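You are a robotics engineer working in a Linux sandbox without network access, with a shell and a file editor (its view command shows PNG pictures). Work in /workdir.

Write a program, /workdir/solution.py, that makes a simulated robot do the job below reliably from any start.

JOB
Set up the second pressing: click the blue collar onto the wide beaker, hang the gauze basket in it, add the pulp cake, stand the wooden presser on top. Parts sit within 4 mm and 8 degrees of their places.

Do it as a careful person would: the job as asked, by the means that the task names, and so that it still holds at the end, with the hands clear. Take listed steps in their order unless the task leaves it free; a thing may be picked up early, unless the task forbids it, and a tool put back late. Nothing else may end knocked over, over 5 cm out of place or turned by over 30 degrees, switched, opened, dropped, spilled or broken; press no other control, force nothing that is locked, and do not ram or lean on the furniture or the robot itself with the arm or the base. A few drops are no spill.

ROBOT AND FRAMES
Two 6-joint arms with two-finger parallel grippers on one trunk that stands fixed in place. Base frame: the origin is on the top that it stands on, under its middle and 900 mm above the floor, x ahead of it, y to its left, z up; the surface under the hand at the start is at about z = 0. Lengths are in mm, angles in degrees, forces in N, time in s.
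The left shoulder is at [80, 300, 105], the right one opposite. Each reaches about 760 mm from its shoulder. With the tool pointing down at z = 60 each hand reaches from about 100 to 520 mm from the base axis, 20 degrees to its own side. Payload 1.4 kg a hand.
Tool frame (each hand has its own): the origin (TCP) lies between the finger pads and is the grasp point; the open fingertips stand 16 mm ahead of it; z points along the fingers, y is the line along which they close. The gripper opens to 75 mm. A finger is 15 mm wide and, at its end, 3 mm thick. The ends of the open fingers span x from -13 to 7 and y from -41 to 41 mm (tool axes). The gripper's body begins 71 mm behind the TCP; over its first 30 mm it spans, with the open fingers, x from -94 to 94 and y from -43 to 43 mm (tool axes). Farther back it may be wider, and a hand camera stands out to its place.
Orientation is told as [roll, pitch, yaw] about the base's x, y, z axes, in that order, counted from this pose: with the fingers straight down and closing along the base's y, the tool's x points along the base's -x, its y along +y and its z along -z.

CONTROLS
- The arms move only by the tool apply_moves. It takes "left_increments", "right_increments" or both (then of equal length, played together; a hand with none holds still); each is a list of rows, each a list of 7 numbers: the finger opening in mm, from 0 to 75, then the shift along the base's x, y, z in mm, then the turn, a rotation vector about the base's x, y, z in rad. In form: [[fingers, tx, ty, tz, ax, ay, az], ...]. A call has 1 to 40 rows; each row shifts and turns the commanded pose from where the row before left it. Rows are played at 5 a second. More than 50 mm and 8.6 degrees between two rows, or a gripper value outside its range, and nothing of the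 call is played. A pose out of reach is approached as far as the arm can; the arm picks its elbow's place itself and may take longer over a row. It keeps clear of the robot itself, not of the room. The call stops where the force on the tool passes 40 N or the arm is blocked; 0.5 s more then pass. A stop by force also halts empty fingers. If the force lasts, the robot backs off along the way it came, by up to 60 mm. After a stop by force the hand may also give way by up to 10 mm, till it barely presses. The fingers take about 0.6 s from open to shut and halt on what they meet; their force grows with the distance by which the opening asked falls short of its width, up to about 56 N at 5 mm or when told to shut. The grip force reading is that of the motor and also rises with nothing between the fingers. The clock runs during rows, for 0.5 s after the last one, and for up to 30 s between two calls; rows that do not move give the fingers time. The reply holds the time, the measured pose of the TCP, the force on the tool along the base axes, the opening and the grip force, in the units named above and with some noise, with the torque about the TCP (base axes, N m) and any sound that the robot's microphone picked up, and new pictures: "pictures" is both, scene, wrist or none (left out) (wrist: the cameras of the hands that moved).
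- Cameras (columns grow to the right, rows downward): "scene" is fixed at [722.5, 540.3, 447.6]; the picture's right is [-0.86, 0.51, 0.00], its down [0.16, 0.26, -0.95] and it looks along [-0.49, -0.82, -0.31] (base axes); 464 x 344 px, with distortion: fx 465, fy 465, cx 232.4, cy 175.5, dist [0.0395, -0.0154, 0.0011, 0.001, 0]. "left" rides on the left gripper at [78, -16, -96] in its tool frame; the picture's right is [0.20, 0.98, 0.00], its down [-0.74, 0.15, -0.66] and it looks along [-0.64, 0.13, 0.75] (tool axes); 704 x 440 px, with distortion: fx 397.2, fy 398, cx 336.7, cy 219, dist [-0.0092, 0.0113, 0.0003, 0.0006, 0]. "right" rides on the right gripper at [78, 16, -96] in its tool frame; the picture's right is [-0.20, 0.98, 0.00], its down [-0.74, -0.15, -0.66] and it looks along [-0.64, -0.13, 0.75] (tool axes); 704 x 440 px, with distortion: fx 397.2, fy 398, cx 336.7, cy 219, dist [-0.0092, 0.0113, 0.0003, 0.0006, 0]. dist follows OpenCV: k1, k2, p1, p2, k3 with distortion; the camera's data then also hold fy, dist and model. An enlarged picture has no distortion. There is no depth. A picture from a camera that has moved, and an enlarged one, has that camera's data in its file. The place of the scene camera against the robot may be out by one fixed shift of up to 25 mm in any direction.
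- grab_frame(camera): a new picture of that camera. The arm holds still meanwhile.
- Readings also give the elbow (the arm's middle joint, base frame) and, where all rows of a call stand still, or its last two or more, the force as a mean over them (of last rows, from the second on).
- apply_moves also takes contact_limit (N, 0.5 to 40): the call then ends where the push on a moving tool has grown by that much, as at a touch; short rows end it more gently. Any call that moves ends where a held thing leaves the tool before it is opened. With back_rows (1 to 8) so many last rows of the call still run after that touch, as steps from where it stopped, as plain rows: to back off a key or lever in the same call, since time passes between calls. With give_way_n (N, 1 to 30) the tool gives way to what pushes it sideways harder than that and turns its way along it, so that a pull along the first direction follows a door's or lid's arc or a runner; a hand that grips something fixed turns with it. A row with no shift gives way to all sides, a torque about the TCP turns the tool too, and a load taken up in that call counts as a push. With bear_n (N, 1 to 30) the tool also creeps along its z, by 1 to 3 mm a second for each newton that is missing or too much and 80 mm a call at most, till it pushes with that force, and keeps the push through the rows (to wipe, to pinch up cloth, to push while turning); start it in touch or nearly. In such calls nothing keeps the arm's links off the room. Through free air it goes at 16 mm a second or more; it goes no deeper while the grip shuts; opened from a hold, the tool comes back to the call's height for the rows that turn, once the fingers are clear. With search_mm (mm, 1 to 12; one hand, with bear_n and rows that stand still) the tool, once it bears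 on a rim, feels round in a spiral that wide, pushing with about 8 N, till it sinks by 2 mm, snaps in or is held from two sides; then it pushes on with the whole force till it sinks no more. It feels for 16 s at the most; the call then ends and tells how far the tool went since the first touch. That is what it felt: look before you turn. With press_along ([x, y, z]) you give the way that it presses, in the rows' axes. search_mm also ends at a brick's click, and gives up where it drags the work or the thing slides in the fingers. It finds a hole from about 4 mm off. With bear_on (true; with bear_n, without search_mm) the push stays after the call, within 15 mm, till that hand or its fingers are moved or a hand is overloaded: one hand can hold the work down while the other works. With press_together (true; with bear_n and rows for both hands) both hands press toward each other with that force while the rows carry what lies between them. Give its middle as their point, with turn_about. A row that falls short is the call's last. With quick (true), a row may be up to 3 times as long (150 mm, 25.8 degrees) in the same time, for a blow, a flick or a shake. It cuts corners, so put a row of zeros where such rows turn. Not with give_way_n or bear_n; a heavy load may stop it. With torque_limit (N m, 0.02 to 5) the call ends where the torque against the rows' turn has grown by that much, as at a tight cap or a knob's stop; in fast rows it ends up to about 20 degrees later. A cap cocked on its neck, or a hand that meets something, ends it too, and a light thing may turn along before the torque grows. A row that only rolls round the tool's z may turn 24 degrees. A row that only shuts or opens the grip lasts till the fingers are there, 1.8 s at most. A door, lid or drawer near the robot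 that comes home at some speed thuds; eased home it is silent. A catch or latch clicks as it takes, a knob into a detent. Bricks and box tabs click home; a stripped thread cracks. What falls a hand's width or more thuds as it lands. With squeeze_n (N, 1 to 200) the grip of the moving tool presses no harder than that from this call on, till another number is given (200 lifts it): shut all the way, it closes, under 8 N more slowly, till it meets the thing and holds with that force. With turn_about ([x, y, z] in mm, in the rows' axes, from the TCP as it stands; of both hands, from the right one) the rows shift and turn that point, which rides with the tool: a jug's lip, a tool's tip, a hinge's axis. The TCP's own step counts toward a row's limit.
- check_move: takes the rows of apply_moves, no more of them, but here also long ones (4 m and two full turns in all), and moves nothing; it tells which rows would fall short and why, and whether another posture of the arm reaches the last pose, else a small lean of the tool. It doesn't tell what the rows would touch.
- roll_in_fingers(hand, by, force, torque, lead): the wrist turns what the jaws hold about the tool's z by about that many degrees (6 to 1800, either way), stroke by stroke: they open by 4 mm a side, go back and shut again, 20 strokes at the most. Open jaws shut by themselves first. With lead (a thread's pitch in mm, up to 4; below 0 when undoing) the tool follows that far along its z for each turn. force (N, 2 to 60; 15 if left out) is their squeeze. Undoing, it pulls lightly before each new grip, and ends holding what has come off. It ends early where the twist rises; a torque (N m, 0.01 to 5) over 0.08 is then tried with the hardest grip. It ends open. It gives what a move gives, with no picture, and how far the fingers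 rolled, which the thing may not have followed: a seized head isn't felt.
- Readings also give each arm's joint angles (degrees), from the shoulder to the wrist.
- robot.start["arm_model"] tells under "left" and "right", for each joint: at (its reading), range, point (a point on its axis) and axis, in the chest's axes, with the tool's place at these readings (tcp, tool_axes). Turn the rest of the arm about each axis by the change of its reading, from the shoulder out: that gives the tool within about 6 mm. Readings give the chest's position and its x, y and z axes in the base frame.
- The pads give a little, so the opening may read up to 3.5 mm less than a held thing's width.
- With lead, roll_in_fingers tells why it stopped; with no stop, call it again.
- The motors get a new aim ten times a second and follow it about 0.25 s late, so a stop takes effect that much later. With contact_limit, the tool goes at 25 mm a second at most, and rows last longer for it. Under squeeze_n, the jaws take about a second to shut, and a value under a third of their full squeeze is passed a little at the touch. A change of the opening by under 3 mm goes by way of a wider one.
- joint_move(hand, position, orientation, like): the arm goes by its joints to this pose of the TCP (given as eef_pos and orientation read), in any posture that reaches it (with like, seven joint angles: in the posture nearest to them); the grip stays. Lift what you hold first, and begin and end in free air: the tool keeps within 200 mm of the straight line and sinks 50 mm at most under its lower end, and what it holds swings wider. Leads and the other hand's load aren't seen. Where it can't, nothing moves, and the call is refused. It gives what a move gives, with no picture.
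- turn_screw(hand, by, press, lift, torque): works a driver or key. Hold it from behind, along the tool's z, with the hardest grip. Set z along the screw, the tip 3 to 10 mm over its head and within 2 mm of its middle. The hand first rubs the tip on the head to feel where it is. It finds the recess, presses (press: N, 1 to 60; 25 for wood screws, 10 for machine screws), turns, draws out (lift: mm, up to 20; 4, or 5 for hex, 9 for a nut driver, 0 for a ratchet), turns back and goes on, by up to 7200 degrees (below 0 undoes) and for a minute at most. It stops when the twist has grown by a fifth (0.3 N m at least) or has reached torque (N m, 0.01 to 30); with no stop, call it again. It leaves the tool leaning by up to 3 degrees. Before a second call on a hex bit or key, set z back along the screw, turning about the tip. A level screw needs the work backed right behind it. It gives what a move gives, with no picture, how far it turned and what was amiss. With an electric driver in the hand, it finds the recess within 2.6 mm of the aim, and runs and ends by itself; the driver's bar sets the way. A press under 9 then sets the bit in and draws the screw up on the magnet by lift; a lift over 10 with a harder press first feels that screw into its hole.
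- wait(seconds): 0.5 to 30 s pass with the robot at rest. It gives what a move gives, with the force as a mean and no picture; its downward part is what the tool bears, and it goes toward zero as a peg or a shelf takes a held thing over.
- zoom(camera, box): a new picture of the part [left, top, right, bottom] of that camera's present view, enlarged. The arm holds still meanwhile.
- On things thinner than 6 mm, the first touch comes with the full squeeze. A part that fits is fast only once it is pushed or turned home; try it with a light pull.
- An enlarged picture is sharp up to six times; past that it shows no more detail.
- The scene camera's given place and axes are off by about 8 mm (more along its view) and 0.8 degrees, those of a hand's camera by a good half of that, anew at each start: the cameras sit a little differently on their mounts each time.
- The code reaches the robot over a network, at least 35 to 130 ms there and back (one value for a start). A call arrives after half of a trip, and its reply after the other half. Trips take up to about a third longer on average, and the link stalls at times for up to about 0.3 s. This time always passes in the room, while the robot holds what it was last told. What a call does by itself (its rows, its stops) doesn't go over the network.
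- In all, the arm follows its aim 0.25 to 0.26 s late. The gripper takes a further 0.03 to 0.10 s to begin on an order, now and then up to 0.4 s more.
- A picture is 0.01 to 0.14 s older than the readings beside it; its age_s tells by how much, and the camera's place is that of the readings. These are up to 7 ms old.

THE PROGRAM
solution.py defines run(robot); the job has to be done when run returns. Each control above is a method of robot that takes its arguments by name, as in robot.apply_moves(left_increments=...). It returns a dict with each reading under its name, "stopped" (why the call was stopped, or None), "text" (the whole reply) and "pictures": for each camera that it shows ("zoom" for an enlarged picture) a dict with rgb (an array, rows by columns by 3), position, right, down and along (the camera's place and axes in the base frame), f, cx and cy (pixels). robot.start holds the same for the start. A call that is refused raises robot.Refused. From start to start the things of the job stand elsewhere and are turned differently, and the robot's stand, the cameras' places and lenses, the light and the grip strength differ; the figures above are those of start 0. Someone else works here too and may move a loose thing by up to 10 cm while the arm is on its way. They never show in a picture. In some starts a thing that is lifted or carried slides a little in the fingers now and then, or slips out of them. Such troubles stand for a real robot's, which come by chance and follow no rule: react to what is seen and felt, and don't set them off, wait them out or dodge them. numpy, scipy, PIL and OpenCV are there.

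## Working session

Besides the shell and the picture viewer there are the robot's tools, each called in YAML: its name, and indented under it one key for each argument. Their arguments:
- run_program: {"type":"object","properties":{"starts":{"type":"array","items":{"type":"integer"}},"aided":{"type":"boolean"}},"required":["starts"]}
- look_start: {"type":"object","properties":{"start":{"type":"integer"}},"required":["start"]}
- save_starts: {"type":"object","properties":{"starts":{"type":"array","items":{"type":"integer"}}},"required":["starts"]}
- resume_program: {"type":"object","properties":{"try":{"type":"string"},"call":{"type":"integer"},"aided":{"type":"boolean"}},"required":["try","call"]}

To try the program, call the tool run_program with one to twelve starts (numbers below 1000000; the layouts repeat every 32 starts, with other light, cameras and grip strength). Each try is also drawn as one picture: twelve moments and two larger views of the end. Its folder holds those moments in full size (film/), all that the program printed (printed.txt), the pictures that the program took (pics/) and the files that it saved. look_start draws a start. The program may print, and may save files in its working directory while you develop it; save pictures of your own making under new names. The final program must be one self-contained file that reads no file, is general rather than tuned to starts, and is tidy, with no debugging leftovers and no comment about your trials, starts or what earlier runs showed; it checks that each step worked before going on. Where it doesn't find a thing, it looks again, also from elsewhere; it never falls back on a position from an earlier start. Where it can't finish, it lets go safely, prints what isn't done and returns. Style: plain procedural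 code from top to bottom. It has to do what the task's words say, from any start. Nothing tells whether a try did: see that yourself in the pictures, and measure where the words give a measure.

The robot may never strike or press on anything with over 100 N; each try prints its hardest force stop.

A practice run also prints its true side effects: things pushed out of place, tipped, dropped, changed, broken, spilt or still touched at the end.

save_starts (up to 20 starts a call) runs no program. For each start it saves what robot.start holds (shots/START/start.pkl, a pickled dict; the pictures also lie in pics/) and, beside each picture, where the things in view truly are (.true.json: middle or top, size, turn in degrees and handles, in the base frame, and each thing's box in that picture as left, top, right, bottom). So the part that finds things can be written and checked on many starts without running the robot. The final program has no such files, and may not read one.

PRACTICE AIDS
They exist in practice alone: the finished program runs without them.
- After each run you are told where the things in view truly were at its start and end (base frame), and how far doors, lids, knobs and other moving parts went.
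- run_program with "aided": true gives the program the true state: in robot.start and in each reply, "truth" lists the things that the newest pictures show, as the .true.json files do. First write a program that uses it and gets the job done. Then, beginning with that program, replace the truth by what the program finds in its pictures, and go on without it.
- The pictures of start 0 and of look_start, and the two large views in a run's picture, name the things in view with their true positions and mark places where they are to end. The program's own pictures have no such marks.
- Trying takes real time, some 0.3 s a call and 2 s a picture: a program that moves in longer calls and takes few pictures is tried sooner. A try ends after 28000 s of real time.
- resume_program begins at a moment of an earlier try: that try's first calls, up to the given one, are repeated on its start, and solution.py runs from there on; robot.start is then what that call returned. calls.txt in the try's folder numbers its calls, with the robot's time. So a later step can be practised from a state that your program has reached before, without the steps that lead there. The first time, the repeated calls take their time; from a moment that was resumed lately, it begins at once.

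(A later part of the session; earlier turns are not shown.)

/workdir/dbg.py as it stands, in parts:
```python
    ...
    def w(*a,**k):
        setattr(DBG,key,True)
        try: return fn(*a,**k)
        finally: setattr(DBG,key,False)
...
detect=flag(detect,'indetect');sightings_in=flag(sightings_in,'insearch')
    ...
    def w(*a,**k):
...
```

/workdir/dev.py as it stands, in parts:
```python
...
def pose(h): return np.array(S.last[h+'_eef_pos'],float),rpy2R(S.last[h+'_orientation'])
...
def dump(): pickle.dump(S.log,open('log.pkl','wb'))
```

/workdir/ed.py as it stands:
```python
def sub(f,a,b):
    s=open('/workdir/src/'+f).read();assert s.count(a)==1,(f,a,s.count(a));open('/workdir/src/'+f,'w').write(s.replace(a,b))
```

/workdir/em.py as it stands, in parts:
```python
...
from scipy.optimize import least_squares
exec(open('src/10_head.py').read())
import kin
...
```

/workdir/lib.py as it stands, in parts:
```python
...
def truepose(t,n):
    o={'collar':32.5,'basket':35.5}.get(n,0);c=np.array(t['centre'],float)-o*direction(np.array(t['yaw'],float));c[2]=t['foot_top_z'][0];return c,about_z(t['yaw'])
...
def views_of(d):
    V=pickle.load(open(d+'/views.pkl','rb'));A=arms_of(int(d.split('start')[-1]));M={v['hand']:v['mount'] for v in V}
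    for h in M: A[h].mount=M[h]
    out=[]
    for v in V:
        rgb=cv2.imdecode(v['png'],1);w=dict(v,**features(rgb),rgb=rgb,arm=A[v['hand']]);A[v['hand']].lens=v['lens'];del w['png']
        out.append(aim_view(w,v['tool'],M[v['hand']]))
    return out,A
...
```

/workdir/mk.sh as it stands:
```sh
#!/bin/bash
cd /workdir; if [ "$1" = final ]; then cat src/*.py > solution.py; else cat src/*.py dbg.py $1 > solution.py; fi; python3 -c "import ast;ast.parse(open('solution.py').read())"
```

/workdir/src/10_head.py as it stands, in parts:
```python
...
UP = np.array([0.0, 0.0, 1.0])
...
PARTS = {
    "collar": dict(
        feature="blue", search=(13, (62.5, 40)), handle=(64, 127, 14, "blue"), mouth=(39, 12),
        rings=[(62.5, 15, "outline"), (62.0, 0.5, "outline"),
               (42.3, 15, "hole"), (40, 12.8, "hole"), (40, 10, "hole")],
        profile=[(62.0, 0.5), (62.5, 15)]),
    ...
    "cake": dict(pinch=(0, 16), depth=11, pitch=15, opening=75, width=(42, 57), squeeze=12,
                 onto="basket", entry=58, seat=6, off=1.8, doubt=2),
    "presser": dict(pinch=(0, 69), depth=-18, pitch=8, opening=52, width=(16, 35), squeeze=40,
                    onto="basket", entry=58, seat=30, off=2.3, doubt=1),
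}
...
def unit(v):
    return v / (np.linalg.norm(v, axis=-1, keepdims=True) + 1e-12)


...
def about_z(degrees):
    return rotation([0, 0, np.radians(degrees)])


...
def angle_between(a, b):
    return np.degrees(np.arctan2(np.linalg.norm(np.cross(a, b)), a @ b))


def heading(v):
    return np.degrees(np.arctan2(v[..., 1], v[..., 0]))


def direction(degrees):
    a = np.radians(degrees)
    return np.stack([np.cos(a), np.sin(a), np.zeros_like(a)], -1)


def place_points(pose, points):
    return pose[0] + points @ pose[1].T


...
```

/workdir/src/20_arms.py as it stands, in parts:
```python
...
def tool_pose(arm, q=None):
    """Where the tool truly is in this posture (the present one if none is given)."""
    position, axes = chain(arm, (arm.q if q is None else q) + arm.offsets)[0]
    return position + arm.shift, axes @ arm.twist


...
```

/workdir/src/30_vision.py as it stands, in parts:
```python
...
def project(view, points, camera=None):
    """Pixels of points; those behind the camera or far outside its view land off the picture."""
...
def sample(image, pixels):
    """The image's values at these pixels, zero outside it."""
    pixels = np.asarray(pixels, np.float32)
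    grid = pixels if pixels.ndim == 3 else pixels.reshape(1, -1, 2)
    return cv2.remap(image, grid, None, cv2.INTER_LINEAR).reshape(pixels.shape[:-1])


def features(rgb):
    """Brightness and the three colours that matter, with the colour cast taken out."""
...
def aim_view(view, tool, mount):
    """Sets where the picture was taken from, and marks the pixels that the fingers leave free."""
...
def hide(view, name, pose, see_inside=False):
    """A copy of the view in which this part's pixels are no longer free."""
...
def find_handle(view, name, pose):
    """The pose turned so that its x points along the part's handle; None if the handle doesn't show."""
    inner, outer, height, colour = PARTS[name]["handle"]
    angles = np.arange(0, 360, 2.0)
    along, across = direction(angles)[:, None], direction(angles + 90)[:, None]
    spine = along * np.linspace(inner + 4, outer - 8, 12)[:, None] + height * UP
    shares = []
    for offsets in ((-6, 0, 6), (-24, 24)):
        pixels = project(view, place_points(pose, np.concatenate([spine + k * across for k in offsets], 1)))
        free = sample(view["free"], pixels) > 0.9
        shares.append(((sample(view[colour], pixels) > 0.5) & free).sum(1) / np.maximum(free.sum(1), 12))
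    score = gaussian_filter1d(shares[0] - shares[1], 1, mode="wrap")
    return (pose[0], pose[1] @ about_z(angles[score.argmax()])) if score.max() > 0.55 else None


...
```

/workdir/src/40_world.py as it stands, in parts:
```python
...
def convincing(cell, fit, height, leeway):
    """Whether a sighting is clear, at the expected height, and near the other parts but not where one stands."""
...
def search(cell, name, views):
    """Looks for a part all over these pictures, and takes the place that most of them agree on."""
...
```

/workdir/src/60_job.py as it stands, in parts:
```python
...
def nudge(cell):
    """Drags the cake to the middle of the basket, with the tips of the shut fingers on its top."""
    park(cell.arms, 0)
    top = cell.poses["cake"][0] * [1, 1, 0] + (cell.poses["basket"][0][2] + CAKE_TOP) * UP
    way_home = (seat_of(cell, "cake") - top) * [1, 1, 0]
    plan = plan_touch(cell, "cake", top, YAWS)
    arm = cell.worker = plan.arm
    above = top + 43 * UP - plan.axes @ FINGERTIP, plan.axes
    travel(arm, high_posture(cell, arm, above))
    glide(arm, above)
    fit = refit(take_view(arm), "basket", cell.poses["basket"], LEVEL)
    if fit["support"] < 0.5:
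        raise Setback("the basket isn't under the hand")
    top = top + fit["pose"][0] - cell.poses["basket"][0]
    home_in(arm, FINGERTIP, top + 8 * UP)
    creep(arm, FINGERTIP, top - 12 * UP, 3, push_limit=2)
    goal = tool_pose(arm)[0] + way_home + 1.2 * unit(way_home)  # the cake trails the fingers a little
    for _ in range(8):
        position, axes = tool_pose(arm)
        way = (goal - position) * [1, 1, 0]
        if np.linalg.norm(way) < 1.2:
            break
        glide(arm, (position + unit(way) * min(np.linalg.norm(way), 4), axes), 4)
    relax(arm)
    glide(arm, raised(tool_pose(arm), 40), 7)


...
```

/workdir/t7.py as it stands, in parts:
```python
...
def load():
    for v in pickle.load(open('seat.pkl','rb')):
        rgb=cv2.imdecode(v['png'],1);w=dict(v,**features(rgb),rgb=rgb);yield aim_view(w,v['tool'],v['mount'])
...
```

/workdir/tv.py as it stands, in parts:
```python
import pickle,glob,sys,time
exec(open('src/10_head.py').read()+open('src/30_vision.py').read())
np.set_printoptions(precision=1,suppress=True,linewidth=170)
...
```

View /workdir/v/a.png

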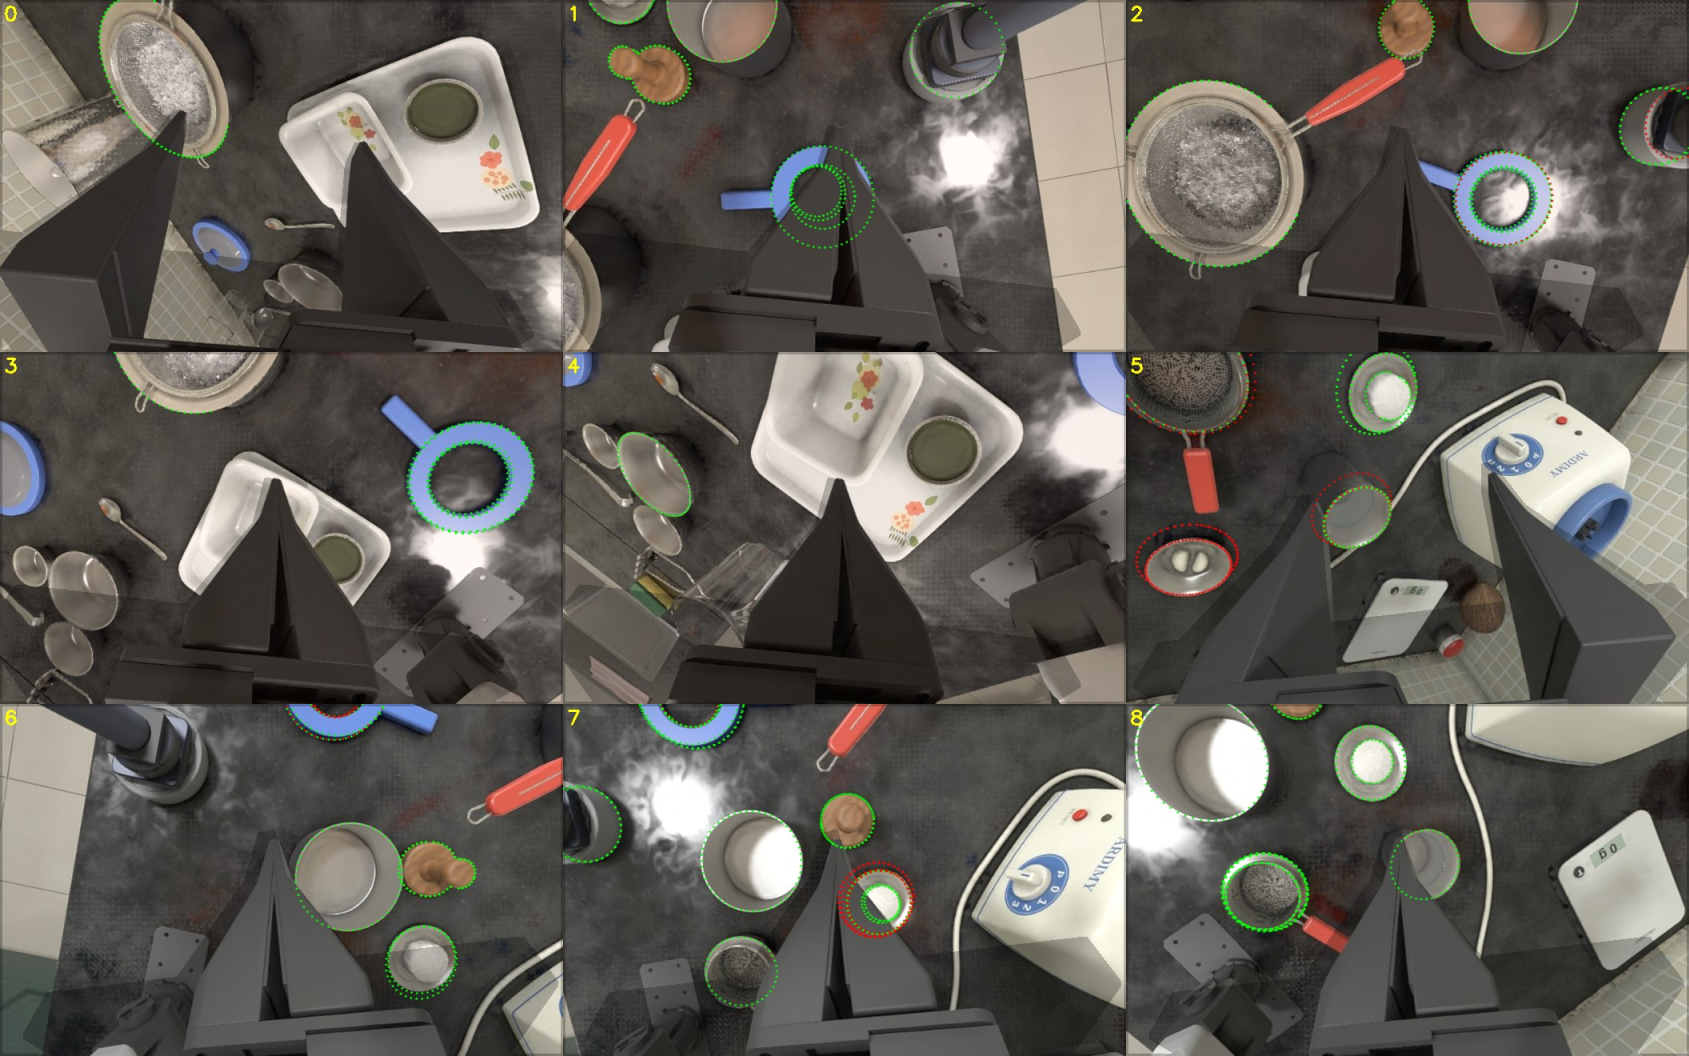

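```bash
cd /workdir && cat > t_pot.py <<'E'
exec(open('lib.py').read())
def hscore(view,name,pose):
    inner, outer, height, colour = PARTS[name]["handle"]
    angles = np.arange(0, 360, 2.0)
    along, across = direction(angles)[:, None], direction(angles + 90)[:, None]
    spine = along * np.linspace(inner + 4, outer - 8, 12)[:, None] + height * UP
    shares = []
    for offsets in ((-6, 0, 6), (-24, 24)):
        pixels = project(view, place_points(pose, np.concatenate([spine + k * across for k in offsets], 1)))
        free = sample(view["free"], pixels) > 0.9
        shares.append(((sample(view[colour], pixels) > 0.5) & free).sum(1) / np.maximum(free.sum(1), 12))
    score = gaussian_filter1d(shares[0] - shares[1], 1, mode="wrap")
    return score.max(),angles[score.argmax()]
for d in sys.argv[1:]:
    V,A=views_of('runs/'+d)
    cp=sorted(glob.glob('runs/%s/cp_collar_*'%d),key=lambda f:int(f[:-4].split('_')[-1]))[0];cell,T=pickle.load(open(cp,'rb'))
    print(d,T['steel pot']['centre'],T['strainer']['centre'],T['strainer']['yaw'])
    for v in V[:10]:
        arm=[a for a in cell.arms if a.hand==v['hand']][0]
        aim_view(v,tool_pose(arm,v['q']),arm.mount)
        for f in detect(v,'pot',np.r_[v['camera'][0][:2],0],380,count=5):
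            print('  ',v['id'],f['pose'][0],'seen %.2f sup %.2f score %.2f'%(f['seen'],f['support'],f['score']),f['handle'],round(heading(f['pose'][1][:,0])),'h %.2f %d'%hscore(v,'pot',f['pose']),np.degrees(f['pose'][1][:2,2]),convincing(cell,f,0,20))
E
python3 t_pot.py 044_start247 036_start227 040_start233
```

```text
044_start247 [513.0, 161.0, 50.0] [447.0, 106.0, 76.0] -139.0
   0 [512.4 157.7  -7.3] seen 0.72 sup 0.97 score 0.97 False 0 h 0.00 0 [0.8 0.2] True
   2 [511.7 158.3  -6.8] seen 0.48 sup 1.00 score 0.78 False 0 h 0.55 220 [ 0.9 -0.1] True
036_start227 [513.0, 311.0, 50.0] [446.0, 257.0, 76.0] -139.0
   0 [511.9 310.4  -3.7] seen 0.86 sup 0.98 score 0.98 False 0 h 0.53 220 [ 0.3 -0.3] True
   0 [500.8  24.7  -2. ] seen 0.44 sup 0.52 score 0.38 False 0 h 0.06 124 [ 6.2 -0.8] False
   3 [511.1 310.   -4.7] seen 0.93 sup 0.98 score 0.98 False 0 h 0.52 220 [ 0.8 -0.3] True
   3 [511.  309.9  -4.6] seen 0.93 sup 0.98 score 0.98 False 0 h 0.52 220 [ 0.8 -0.3] True
   4 [522.7 325.2 -18.5] seen 0.35 sup 0.95 score 0.63 False 0 h 0.03 162 [-0.6 -1.4] False
040_start233 [513.0, 61.0, 50.0] [447.0, 6.0, 76.0] -139.0
   0 [491.6  60.7  -2. ] seen 0.51 sup 0.98 score 0.80 False 0 h 0.00 0 [ 1.5 -1.3] True
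   0 [511.4  40.9 -20.7] seen 0.50 sup 0.71 score 0.56 False 0 h 0.00 0 [6.6 0.6] False
   2 [513.5  57.   -6.5] seen 0.77 sup 0.98 score 0.98 False 0 h 0.52 218 [0.5 0.4] True
```

```bash
cd /workdir && time python3 t_pot.py $(cd runs; ls -d 034_* 035_* 036_* 040_* 044_*) > pot.txt; python3 - <<'E'
import re,numpy as np
R=[]
for l in open('/workdir/pot.txt'):
    if not l.startswith(' '):
        x=[float(k) for k in re.findall(r'-?\d+\.\d*',l)];d=l.split()[0];pot=np.array(x[:2]);continue
    p=np.array([float(k) for k in re.findall(r'-?\d+\.\d*',re.search(r'\[(.*?)\]',l).group(1))]);h,a=re.search(r' h (\S+) (\d+)',l).groups()
    R.append((d,np.linalg.norm(p[:2]-pot),float(h),int(a),l.strip().endswith('True')))
good=[r for r in R if r[4] and r[1]<30 and abs(r[3]-220)<8];bad=[r for r in R if r[4] and r not in good]
print('true',np.sort([r[2] for r in good]).round(2));print('false',[(r[0],round(r[1]),r[2],r[3]) for r in bad if r[2]>.15],len(bad))
best={}
for r in good: best[r[0]]=max(best.get(r[0],0),r[2])
print(len(best),len({r[0] for r in R}),np.sort(list(best.values())))
E
```

```text
true [0.48 0.49 0.5  0.51 0.52 0.52 0.52 0.53 0.53 0.54 0.54 0.54 0.54 0.55
 0.55 0.55]
false [('034_start193', 3, 0.74, 0), ('034_start193', 5, 0.77, 0), ('034_start193', 3, 0.69, 0), ('034_start197', 1, 0.61, 0), ('034_start197', 1, 0.68, 0), ('034_start197', 1, 0.68, 0), ('034_start198', 4, 0.61, 0), ('034_start198', 3, 0.61, 0), ('034_start199', 3, 0.62, 0), ('034_start199', 2, 0.65, 0), ('034_start200', 5, 0.86, 0), ('034_start200', 6, 0.82, 0), ('034_start200', 5, 0.71, 0), ('034_start202', 2, 0.74, 0), ('034_start202', 1, 0.7, 0), ('034_start206', 2, 0.66, 0), ('034_start206', 8, 0.76, 0), ('034_start206', 1, 0.57, 0), ('034_start218', 7, 0.62, 0), ('035_start198', 3, 0.62, 0),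 ('035_start198', 2, 0.76, 0), ('035_start209', 1, 0.59, 0), ('035_start212', 3, 0.64, 0), ('035_start212', 5, 0.69, 0), ('035_start212', 5, 0.69, 0), ('035_start215', 3, 0.7, 0), ('035_start217', 3, 0.71, 0), ('035_start217', 0, 0.63, 0), ('035_start219', 2, 0.62, 0), ('035_start219', 8, 0.74, 0), ('035_start219', 4, 0.77, 0), ('035_start221', 5, 0.72, 0), ('035_start223', 9, 0.8, 0), ('036_start224', 10, 0.71, 0), ('036_start224', 2, 0.79, 0), ('036_start225', 4, 0.61, 0), ('036_start225', 5, 0.77, 0), ('036_start225', 19, 0.59, 0), ('036_start225', 3, 0.6, 0), ('036_start226', 1, 0.62, 0), ('036_start226', 3, 0.74, 0), ('036_start226', 2, 0.77, 0), ('036_start228', 4, 0.58, 0), ('036_start229', 0, 0.63, 0), ('036_start229', 1, 0.7, 0), ('036_start229', 1, 0.7, 0), ('036_start230', 3, 0.67, 0), ('036_start230', 2, 0.65, 0), ('036_start231', 2, 0.6, 0), ('036_start231', 1, 0.59, 0), ('040_start232', 1, 0.72, 0), ('040_start232', 6, 0.8, 0), ('040_start232', 1, 0.65, 0), ('040_start234', 1, 0.74, 0), ('040_start234', 4, 0.71, 0), ('040_start234', 1, 0.71, 0), ('040_start235', 14, 0.59, 0), ('040_start236', 3, 0.57, 0), ('040_start237', 1, 0.62, 0), ('040_start237', 3, 0.77, 0), ('044_start246', 3, 0.56, 0), ('044_start249', 3, 0.63, 0), ('044_start249', 2, 0.57, 0), ('044_start250', 7, 0.74, 0), ('044_start251', 1, 0.6, 0), ('044_start251', 5, 0.78, 0), ('044_start252', 1, 0.72, 0), ('044_start252', 3, 0.69, 0), ('044_start253', 2, 0.71, 0)] 79
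10 38 [0.5  0.51 0.52 0.53 0.53 0.54 0.54 0.55 0.55 0.55]
real	5m3.385s
user	3m14.407s
sys	0m3.432s
```

```bash
cd /workdir && python3 - <<'E'
from ed import sub
sub('30_vision.py','''    return (pose[0], pose[1] @ about_z(angles[score.argmax()])) if score.max() > 0.55 else None
''','''    least = 0.35 if name == "pot" else 0.55  # the strainer's handle is bare wire at its ends
    return (pose[0], pose[1] @ about_z(angles[score.argmax()])) if score.max() > least else None
''')
E
cat > t_seat.py <<'E'
exec(open('lib.py').read())
import re,os
out=[]
for d in sorted(sum([glob.glob('runs/%s_*'%r) for r in sys.argv[1:]],[])):
    if not os.path.exists(d+'/views.pkl'): continue
    L=open(d+'/printed.txt').read().split('\n');ids=[];last=None
    for l in L:
        m=re.match(r'\s*view (\d+)',l)
        if m: last=int(m.group(1))
        if l.strip().startswith('SEAT cake'): ids.append(last)
    V=pickle.load(open(d+'/views.pkl','rb'))
    for v in V:
        if v['id'] in ids and 'pulp cake' in v['truth'] and v['truth']['pulp cake']['centre'][2]>55:
            out.append(dict(v,run=d[5:]))
pickle.dump(out,open('seat_views.pkl','wb'));print(len(out),len({v['run'] for v in out}))
E
python3 t_seat.py 030 034 035 036 040 042 043 044; python3 -c "
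import pickle;v=pickle.load(open('/workdir/seat_views.pkl','rb'))[0];print(v['truth']['pulp cake'],v['truth']['gauze basket'],v['truth']['blue collar'])"
```

```text
128 43
{'name': 'pulp cake', 'centre': [229.0, -286.0, 62.0], 'size': [52.0, 51.0, 26.0], 'yaw': -63.0, 'tilt': 0, 'foot_top_z': [49.0, 75.0]} {'name': 'gauze basket', 'centre': [209.0, -317.0, 75.0], 'size': [165.0, 94.0, 59.0], 'yaw': -122.0, 'tilt': 0, 'foot_top_z': [45.0, 104.0]} {'name': 'blue collar', 'centre': [242.0, -315.0, 78.0], 'size': [190.0, 125.0, 15.0], 'yaw': -65.0, 'tilt': 0, 'foot_top_z': [70.0, 85.0]}
```

```bash
cd /workdir && cat > t_seat2.py <<'E'
exec(open('lib.py').read())
S=pickle.load(open('seat_views.pkl','rb'));R=[];ims=[]
for v in S:
    rgb=cv2.imdecode(v['png'],1);w=dict(v,**features(rgb),rgb=rgb);aim_view(w,v['tool'],v['mount'])
    tb=truepose(v['truth']['gauze basket'],'basket');tc=truepose(v['truth']['pulp cake'],'cake')
    b0=[f for f in v['fits'] if f['name']=='basket']
    if not b0: continue
    fb=max(b0,key=lambda f:f['support'])
    if fb['support']<.5: continue
    h=hide(w,'basket',fb['pose'],see_inside=True);seat=fb['pose'][0]+6*UP
    fits=[f for f in detect(h,'cake',seat,25,(0.3,0.3)) if abs(f['pose'][0][2]-seat[2])<20]
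    if not fits: R.append(dict(run=v['run'],id=v['id'],err=None));continue
    f=fits[0];err=(f['pose'][0]-fb['pose'][0])-(tc[0]-tb[0]);ray=fb['pose'][0]+58*UP-w['camera'][0]
    R.append(dict(run=v['run'],id=v['id'],err=err,cakeyaw=heading(tc[1][:,0]),basyaw=heading(tb[1][:,0]),ray=ray,sup=f['support'],seen=f['seen'],bsup=fb['support'],true=tc[0]-tb[0],fb=fb,fc=f,tilt=np.degrees(fb['pose'][1][:2,2])))
pickle.dump(R,open('seat_R.pkl','wb'))
G=[r for r in R if r['err'] is not None];print(len(R),len(G))
E=np.array([r['err'][:2] for r in G]);n=np.linalg.norm(E,axis=1);print('rms',np.sqrt((n**2).mean()),np.percentile(n,[50,75,90,97,100]))
np.set_printoptions(precision=2)
for key,ang in [('base',lambda r:0),('cake',lambda r:r['cakeyaw']),('basket',lambda r:r['basyaw']),('ray',lambda r:heading(r['ray'])),('true',lambda r:heading(r['true']))]:
    X=np.array([about_z(-ang(r))@r['err'] for r in G])[:,:2];print(key,X.mean(0),X.std(0))
runs={}
for r in G: runs.setdefault((r['run'],tuple(r['true'].round(0))),[]).append(r['err'][:2])
W=np.vstack([(np.array(x)-np.mean(x,0))*np.sqrt(len(x)/(len(x)-1)) for x in runs.values() if len(x)>1]);print('within',W.std(0))
print('steepness',np.percentile([angle_between(r['ray'],-UP) for r in G],[10,50,90]),'dist',np.percentile([np.linalg.norm(r['ray']) for r in G],[10,50,90]))
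E
python3 t_seat2.py
```

```text
128 126
rms 1.1376004223954026 [1.  1.3 1.6 2.  3.4]
base [-0.33  0.26] [0.78 0.72]
cake [-0.29 -0.43] [0.7  0.73]
basket [ 0.12 -0.22] [0.84 0.73]
ray [0.23 0.19] [0.84 0.7 ]
true [-0.42  0.18] [0.83 0.63]
within [0.42 0.54]
steepness [ 3.35 13.4  33.66] dist [168.19 195.   248.73]
```

```bash
cd /workdir && cat > t_line.py <<'E'
exec(open('lib.py').read())
import re,os
def vec(s): return np.array([float(x) for x in re.findall(r'-?\d+\.?\d*',s)])
R={}
for d in sorted(sum([glob.glob('runs/%s_*'%r) for r in sys.argv[1:]],[])):
    for l in open(d+'/printed.txt'):
        l=l.strip()
        m=re.match(r'plan (\w+) cost .* put_yaw (\S+)',l)
        if m: hand,yaw=m.group(1),float(m.group(2));pend=None
        B=[vec(x) for x in re.findall(r'\[(.*?)\]',l)]
        if l.startswith('LINE') and 'True' in l: R.setdefault(('line',l.split()[1],hand),[]).append(about_z(-yaw)@B[0])
        if l.startswith('LOWER') and len(B)==2 and 'True' in l:
            R.setdefault(('lower est',l.split()[1],hand),[]).append(about_z(-yaw)@B[1]);R.setdefault(('lower true',l.split()[1],hand),[]).append(about_z(-yaw)@B[0]);pend=B[0]
        if l.startswith('SEAT') and pend is not None and len(B)==2:
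            R.setdefault(('release',l.split()[1],hand),[]).append(about_z(-yaw)@(B[1]-pend));pend=None
np.set_printoptions(precision=2)
for k in sorted(R):
    if k[1] in('cake','presser'): X=np.array(R[k]);print(k,len(X),np.median(X,0),X.std(0))
E
python3 t_line.py 030 034 035 036 040 042 043 044
```

```text
('line', 'cake', 'left') 6 [-0.14  0.45  1.8 ] [0.76 0.54 0.95]
('line', 'cake', 'right') 37 [-0.55 -0.65  2.3 ] [0.73 0.59 1.41]
('line', 'presser', 'left') 13 [-0.14  0.4   3.2 ] [0.98 0.58 0.8 ]
('line', 'presser', 'right') 32 [-0.03 -0.69  3.5 ] [1.21 0.6  0.88]
('lower est', 'cake', 'left') 6 [ 0.32 -0.27 34.75] [0.98 0.82 2.72]
('lower est', 'cake', 'right') 37 [ 0.22  0.04 32.7 ] [0.57 0.68 4.  ]
('lower est', 'presser', 'left') 13 [ 0.33 -0.11  2.6 ] [0.48 0.86 0.61]
('lower est', 'presser', 'right') 32 [0.95 0.11 3.  ] [0.48 0.77 0.66]
('lower true', 'cake', 'left') 6 [-0.57 -0.16 33.  ] [1.   1.04 2.21]
('lower true', 'cake', 'right') 37 [ 0.33  0.18 30.  ] [0.87 0.75 4.45]
('lower true', 'presser', 'left') 13 [-0.57  0.16  0.  ] [1.04 0.97 0.27]
('lower true', 'presser', 'right') 32 [0.54 0.05 0.  ] [0.95 1.17 0.36]
('release', 'cake', 'left') 6 [ -0.     0.35 -33.  ] [2.13 2.2  2.21]
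('release', 'cake', 'right') 37 [  0.14  -0.55 -30.  ] [2.65 2.05 4.45]
('release', 'presser', 'left') 13 [0. 0. 0.] [0.71 0.5  0.27]
('release', 'presser', 'right') 32 [-0.37 -0.43  0.  ] [0.68 0.83 0.36]
```

```bash
cd /workdir && cat > t_nud.py <<'E'
exec(open('lib.py').read())
import re,os
def vec(s): return np.array([float(x) for x in re.findall(r'-?\d+\.?\d*',s)])
for d in sorted(sum([glob.glob('runs/%s_*'%r) for r in sys.argv[1:]],[])):
    M=[];pend=None
    for l in open(d+'/printed.txt'):
        l=l.strip();B=[vec(x) for x in re.findall(r'\[(.*?)\]',l)]
        if l.startswith('> in_place'): M=[]
        if l.startswith('SEAT cake') and len(B)==2:
            M.append(B[0][:2]);T=B[1][:2]
            if pend is not None:
                w,t0=pend;R=about_z(-heading(w))[:2,:2];print(d[5:],hand,'want %.1f'%np.linalg.norm(w),'got',R@(T-t0),'in hand frame want',about_z(-yaw)[:2,:2]@w,'err',about_z(-yaw)[:2,:2]@(T-t0-w));pend=None
        if l.startswith('> nudge'): pend=(-np.median(M,0),T)
        m=re.match(r'plan (\w+) \S+ z \[.*?\] y (\S+)',l)
        if m: hand,yaw=m.group(1),float(m.group(2))-90
E
python3 t_nud.py 035 036 037 038 039 040 042 043 044
```

```text
035_start217 left want 6.4 got [ 7.3 -0.2] in hand frame want [ 4.5 -4.5] err [ 0.5 -0.8]
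035_start219 left want 6.1 got [ 4.9 -1.4] in hand frame want [-5.5  2.6] err [1.7 0.8]
035_start219 left want 3.0 got [4.  0.9] in hand frame want [-2.5 -1.6] err [-0.4 -1.3]
035_start223 right want 4.3 got [ 3.6 -0.2] in hand frame want [-1.1  4.2] err [ 0.4 -0.6]
036_start224 right want 4.6 got [2.8 1.1] in hand frame want [-3.7  2.8] err [ 0.8 -2. ]
036_start225 left want 5.6 got [3.1 0.6] in hand frame want [-5.2  2.1] err [ 2.1 -1.4]
040_start232 left want 8.2 got [ 5.4 -0.1] in hand frame want [-8.1  1. ] err [ 2.8 -0.2]
040_start232 left want 2.9 got [1.4 0.2] in hand frame want [-2.9 -0.3] err [ 1.6 -0.1]
040_start234 left want 5.8 got [ 6.  -0.2] in hand frame want [ 5.1 -2.7] err [ 0.1 -0.3]
042_start239 left want 5.4 got [3.9 1.3] in hand frame want [ 2.5 -4.8] err [0.4 1.9]
044_start246 left want 2.0 got [ 1.6 -1.6] in hand frame want [1.5 1.3] err [ 0.8 -1.5]
044_start249 left want 3.2 got [2.9 0.6] in hand frame want [-2.4  2.1] err [-0.2 -0.6]
044_start250 left want 5.1 got [7.5 1.4] in hand frame want [ 4.9 -1.5] err [2.7 0.6]
044_start252 left want 7.5 got [6.5 1.6] in hand frame want [ 0.6 -7.4] err [1.5 1.1]
044_start252 left want 2.0 got [0. 0.] in hand frame want [-1.7 -1. ] err [1.7 1. ]
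```

```bash
cd /workdir && sed "s/SEAT cake/SEAT presser/; s/'pulp cake' in v\['truth'\] and v\['truth'\]\['pulp cake'\]\['centre'\]\[2\]>55/v['truth']['wooden presser']['centre'][2]>110/; s/seat_views/seatp_views/" t_seat.py > t_seatp.py && python3 t_seatp.py 030 034 035 036 040 042 043 044 && sed "s/seat_views/seatp_views/; s/\['pulp cake'\],'cake'/['wooden presser'],'presser'/; s/+6\*UP/+30*UP/; s/detect(h,'cake',seat,25,(0.3,0.3))/detect(h,'presser',seat,25,(6,6))/; s/seat_R/seatp_R/" t_seat2.py > t_seatp2.py && python3 t_seatp2.py && sed -i 's/(6,6)/(1,3)/' t_seatp2.py && python3 t_seatp2.py
cat > t_mc.py <<'E'
import numpy as np
rg=np.random.default_rng(0);N=lambda s:rg.normal(size=2)*s;n=np.linalg.norm
def sim(offc,offp,sn=0.9,bias=0,inc=.2):
    b=N(1.1);b*=min(1,2.6/n(b))  # basket from beaker
    mb=b+N(.5);mid=[np.zeros(2),-mb]
    common=N(.5);c=N(2.2);lee=0;k=0
    while True:
        m=c+common+N(.3);aim=np.mean(mid,0)
        if n(m-aim)<offc+lee: break
        lee=min(lee+inc,1.2);c=c+(aim-m)+N(sn)+[bias,0];k+=1
    mid.append(m);aim=np.mean(mid,0);common=N(.35);sysp=N(.8);lee=0;j=0
    while True:
        p=aim+sysp+N(1.0);m=p+common+N(.3)
        if n(m-aim)<offp+lee or j>10: break
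        lee=min(lee+inc,1.2);j+=1
    c=c+N(.3)
    return n(c)>4,n(c+b)>4,n(p)>4,n(p-c)>4,n(p+b)>4,k,j
np.set_printoptions(precision=4,suppress=True)
for a in [(1.8,2.3,.9,1.1),(1.8,2.3),(1.4,2.3),(1.4,1.9),(1.2,1.7)]: print(a,np.mean([sim(*a) for _ in range(20000)],0))
E
python3 t_mc.py
```

```text
57 42
57 57
rms 2.084572979220554 [0.8 1.1 1.8 7.  8.8]
base [0.05 0.4 ] [1.47 1.42]
cake [-0.35 -0.21] [1.95 0.62]
basket [-0.31  0.04] [1.67 1.2 ]
ray [0.46 0.11] [1.96 0.51]
true [-0.2   0.03] [1.1  1.76]
within [2.09 2.19]
steepness [ 5.48 18.35 34.44] dist [205.1  221.58 267.1 ]
57 57
rms 1.9327428346445625 [1.  2.  3.  4.8 5.9]
base [0.58 0.63] [1.19 1.25]
cake [-0.87  0.01] [1.46 0.92]
basket [-0.67  0.38] [1.48 0.98]
ray [1.24 0.15] [1.38 0.51]
true [-0.39  0.06] [1.38 1.29]
within [1.2  1.45]
steepness [ 5.48 18.35 34.44] dist [205.1  221.58 267.1 ]
(1.8, 2.3, 0.9, 1.1) [0.0022 0.0024 0.0014 0.0064 0.0014 1.0089 0.3322]
(1.8, 2.3) [0.0012 0.0015 0.0019 0.0053 0.0016 0.8587 0.327 ]
(1.4, 2.3) [0.0009 0.0004 0.0011 0.0042 0.0013 1.1174 0.3381]
(1.4, 1.9) [0.0006 0.0005 0.0008 0.0026 0.0007 1.1225 0.6089]
(1.2, 1.7) [0.0004 0.0004 0.0004 0.0018 0.0001 1.3223 0.804 ]
```

```bash
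cd /workdir && sed -i 's/(1,3)/(6,6)/' t_seatp2.py && cat >> t_seatp2.py <<'E'
for r in G:
    if np.linalg.norm(r['err'][:2])>1.5: print(r['run'],r['id'],r['err'],'sup %.2f seen %.2f'%(r['sup'],r['seen']),'steep %.0f'%angle_between(r['ray'],-UP),np.degrees(r['fc']['pose'][1][:2,2]),r['tilt'])
E
python3 t_seatp2.py | tail -9
```

```text
030_start149 42 [0.61 1.79 0.02] sup 0.82 seen 0.65 steep 25 [ 0.59 -0.62] [0.36 0.03]
030_start175 33 [ 1.92  3.1  -2.63] sup 0.72 seen 0.55 steep 32 [2.82 1.5 ] [0.1  0.01]
035_start198 33 [ 5.16  3.5  -5.05] sup 0.68 seen 0.66 steep 34 [2.11 0.65] [0.09 0.02]
035_start212 37 [ 5.87  6.56 -5.83] sup 0.74 seen 0.54 steep 34 [1.32 0.98] [ 0.09 -0.02]
035_start217 37 [-1.19  1.24  2.27] sup 0.93 seen 0.47 steep 27 [ 0.8  -0.51] [0.15 0.04]
035_start219 43 [-1.5   0.06  2.88] sup 0.78 seen 0.62 steep 38 [2.08 0.55] [ 0.13 -0.03]
036_start225 44 [1.05 1.63 1.48] sup 0.74 seen 0.55 steep 33 [ 1.78 -0.04] [ 0.12 -0.12]
036_start229 34 [-1.49  0.43  3.22] sup 0.70 seen 0.65 steep 34 [2.02 0.06] [0.13 0.01]
044_start251 34 [ 5.76  6.38 -7.93] sup 0.67 seen 0.57 steep 33 [2.31 1.71] [ 0.2  -0.19]
```

```bash
cd /workdir && python3 - <<'E'
from ed import sub
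sub('10_head.py','seat=6, off=1.8','seat=6, off=1.5')
sub('10_head.py','seat=30, off=2.3','seat=30, off=2.0')
sub('60_job.py','''    goal = tool_pose(arm)[0] + way_home + 1.2 * unit(way_home)  # the cake trails the fingers a little
''','''    # The cake trails the fingers a little, and their lean shoves it ahead.
    goal = tool_pose(arm)[0] + way_home + 1.2 * unit(way_home) - 4 * plan.axes[:, 2]
''')
E
./mk.sh
```

```text
(no output)
```

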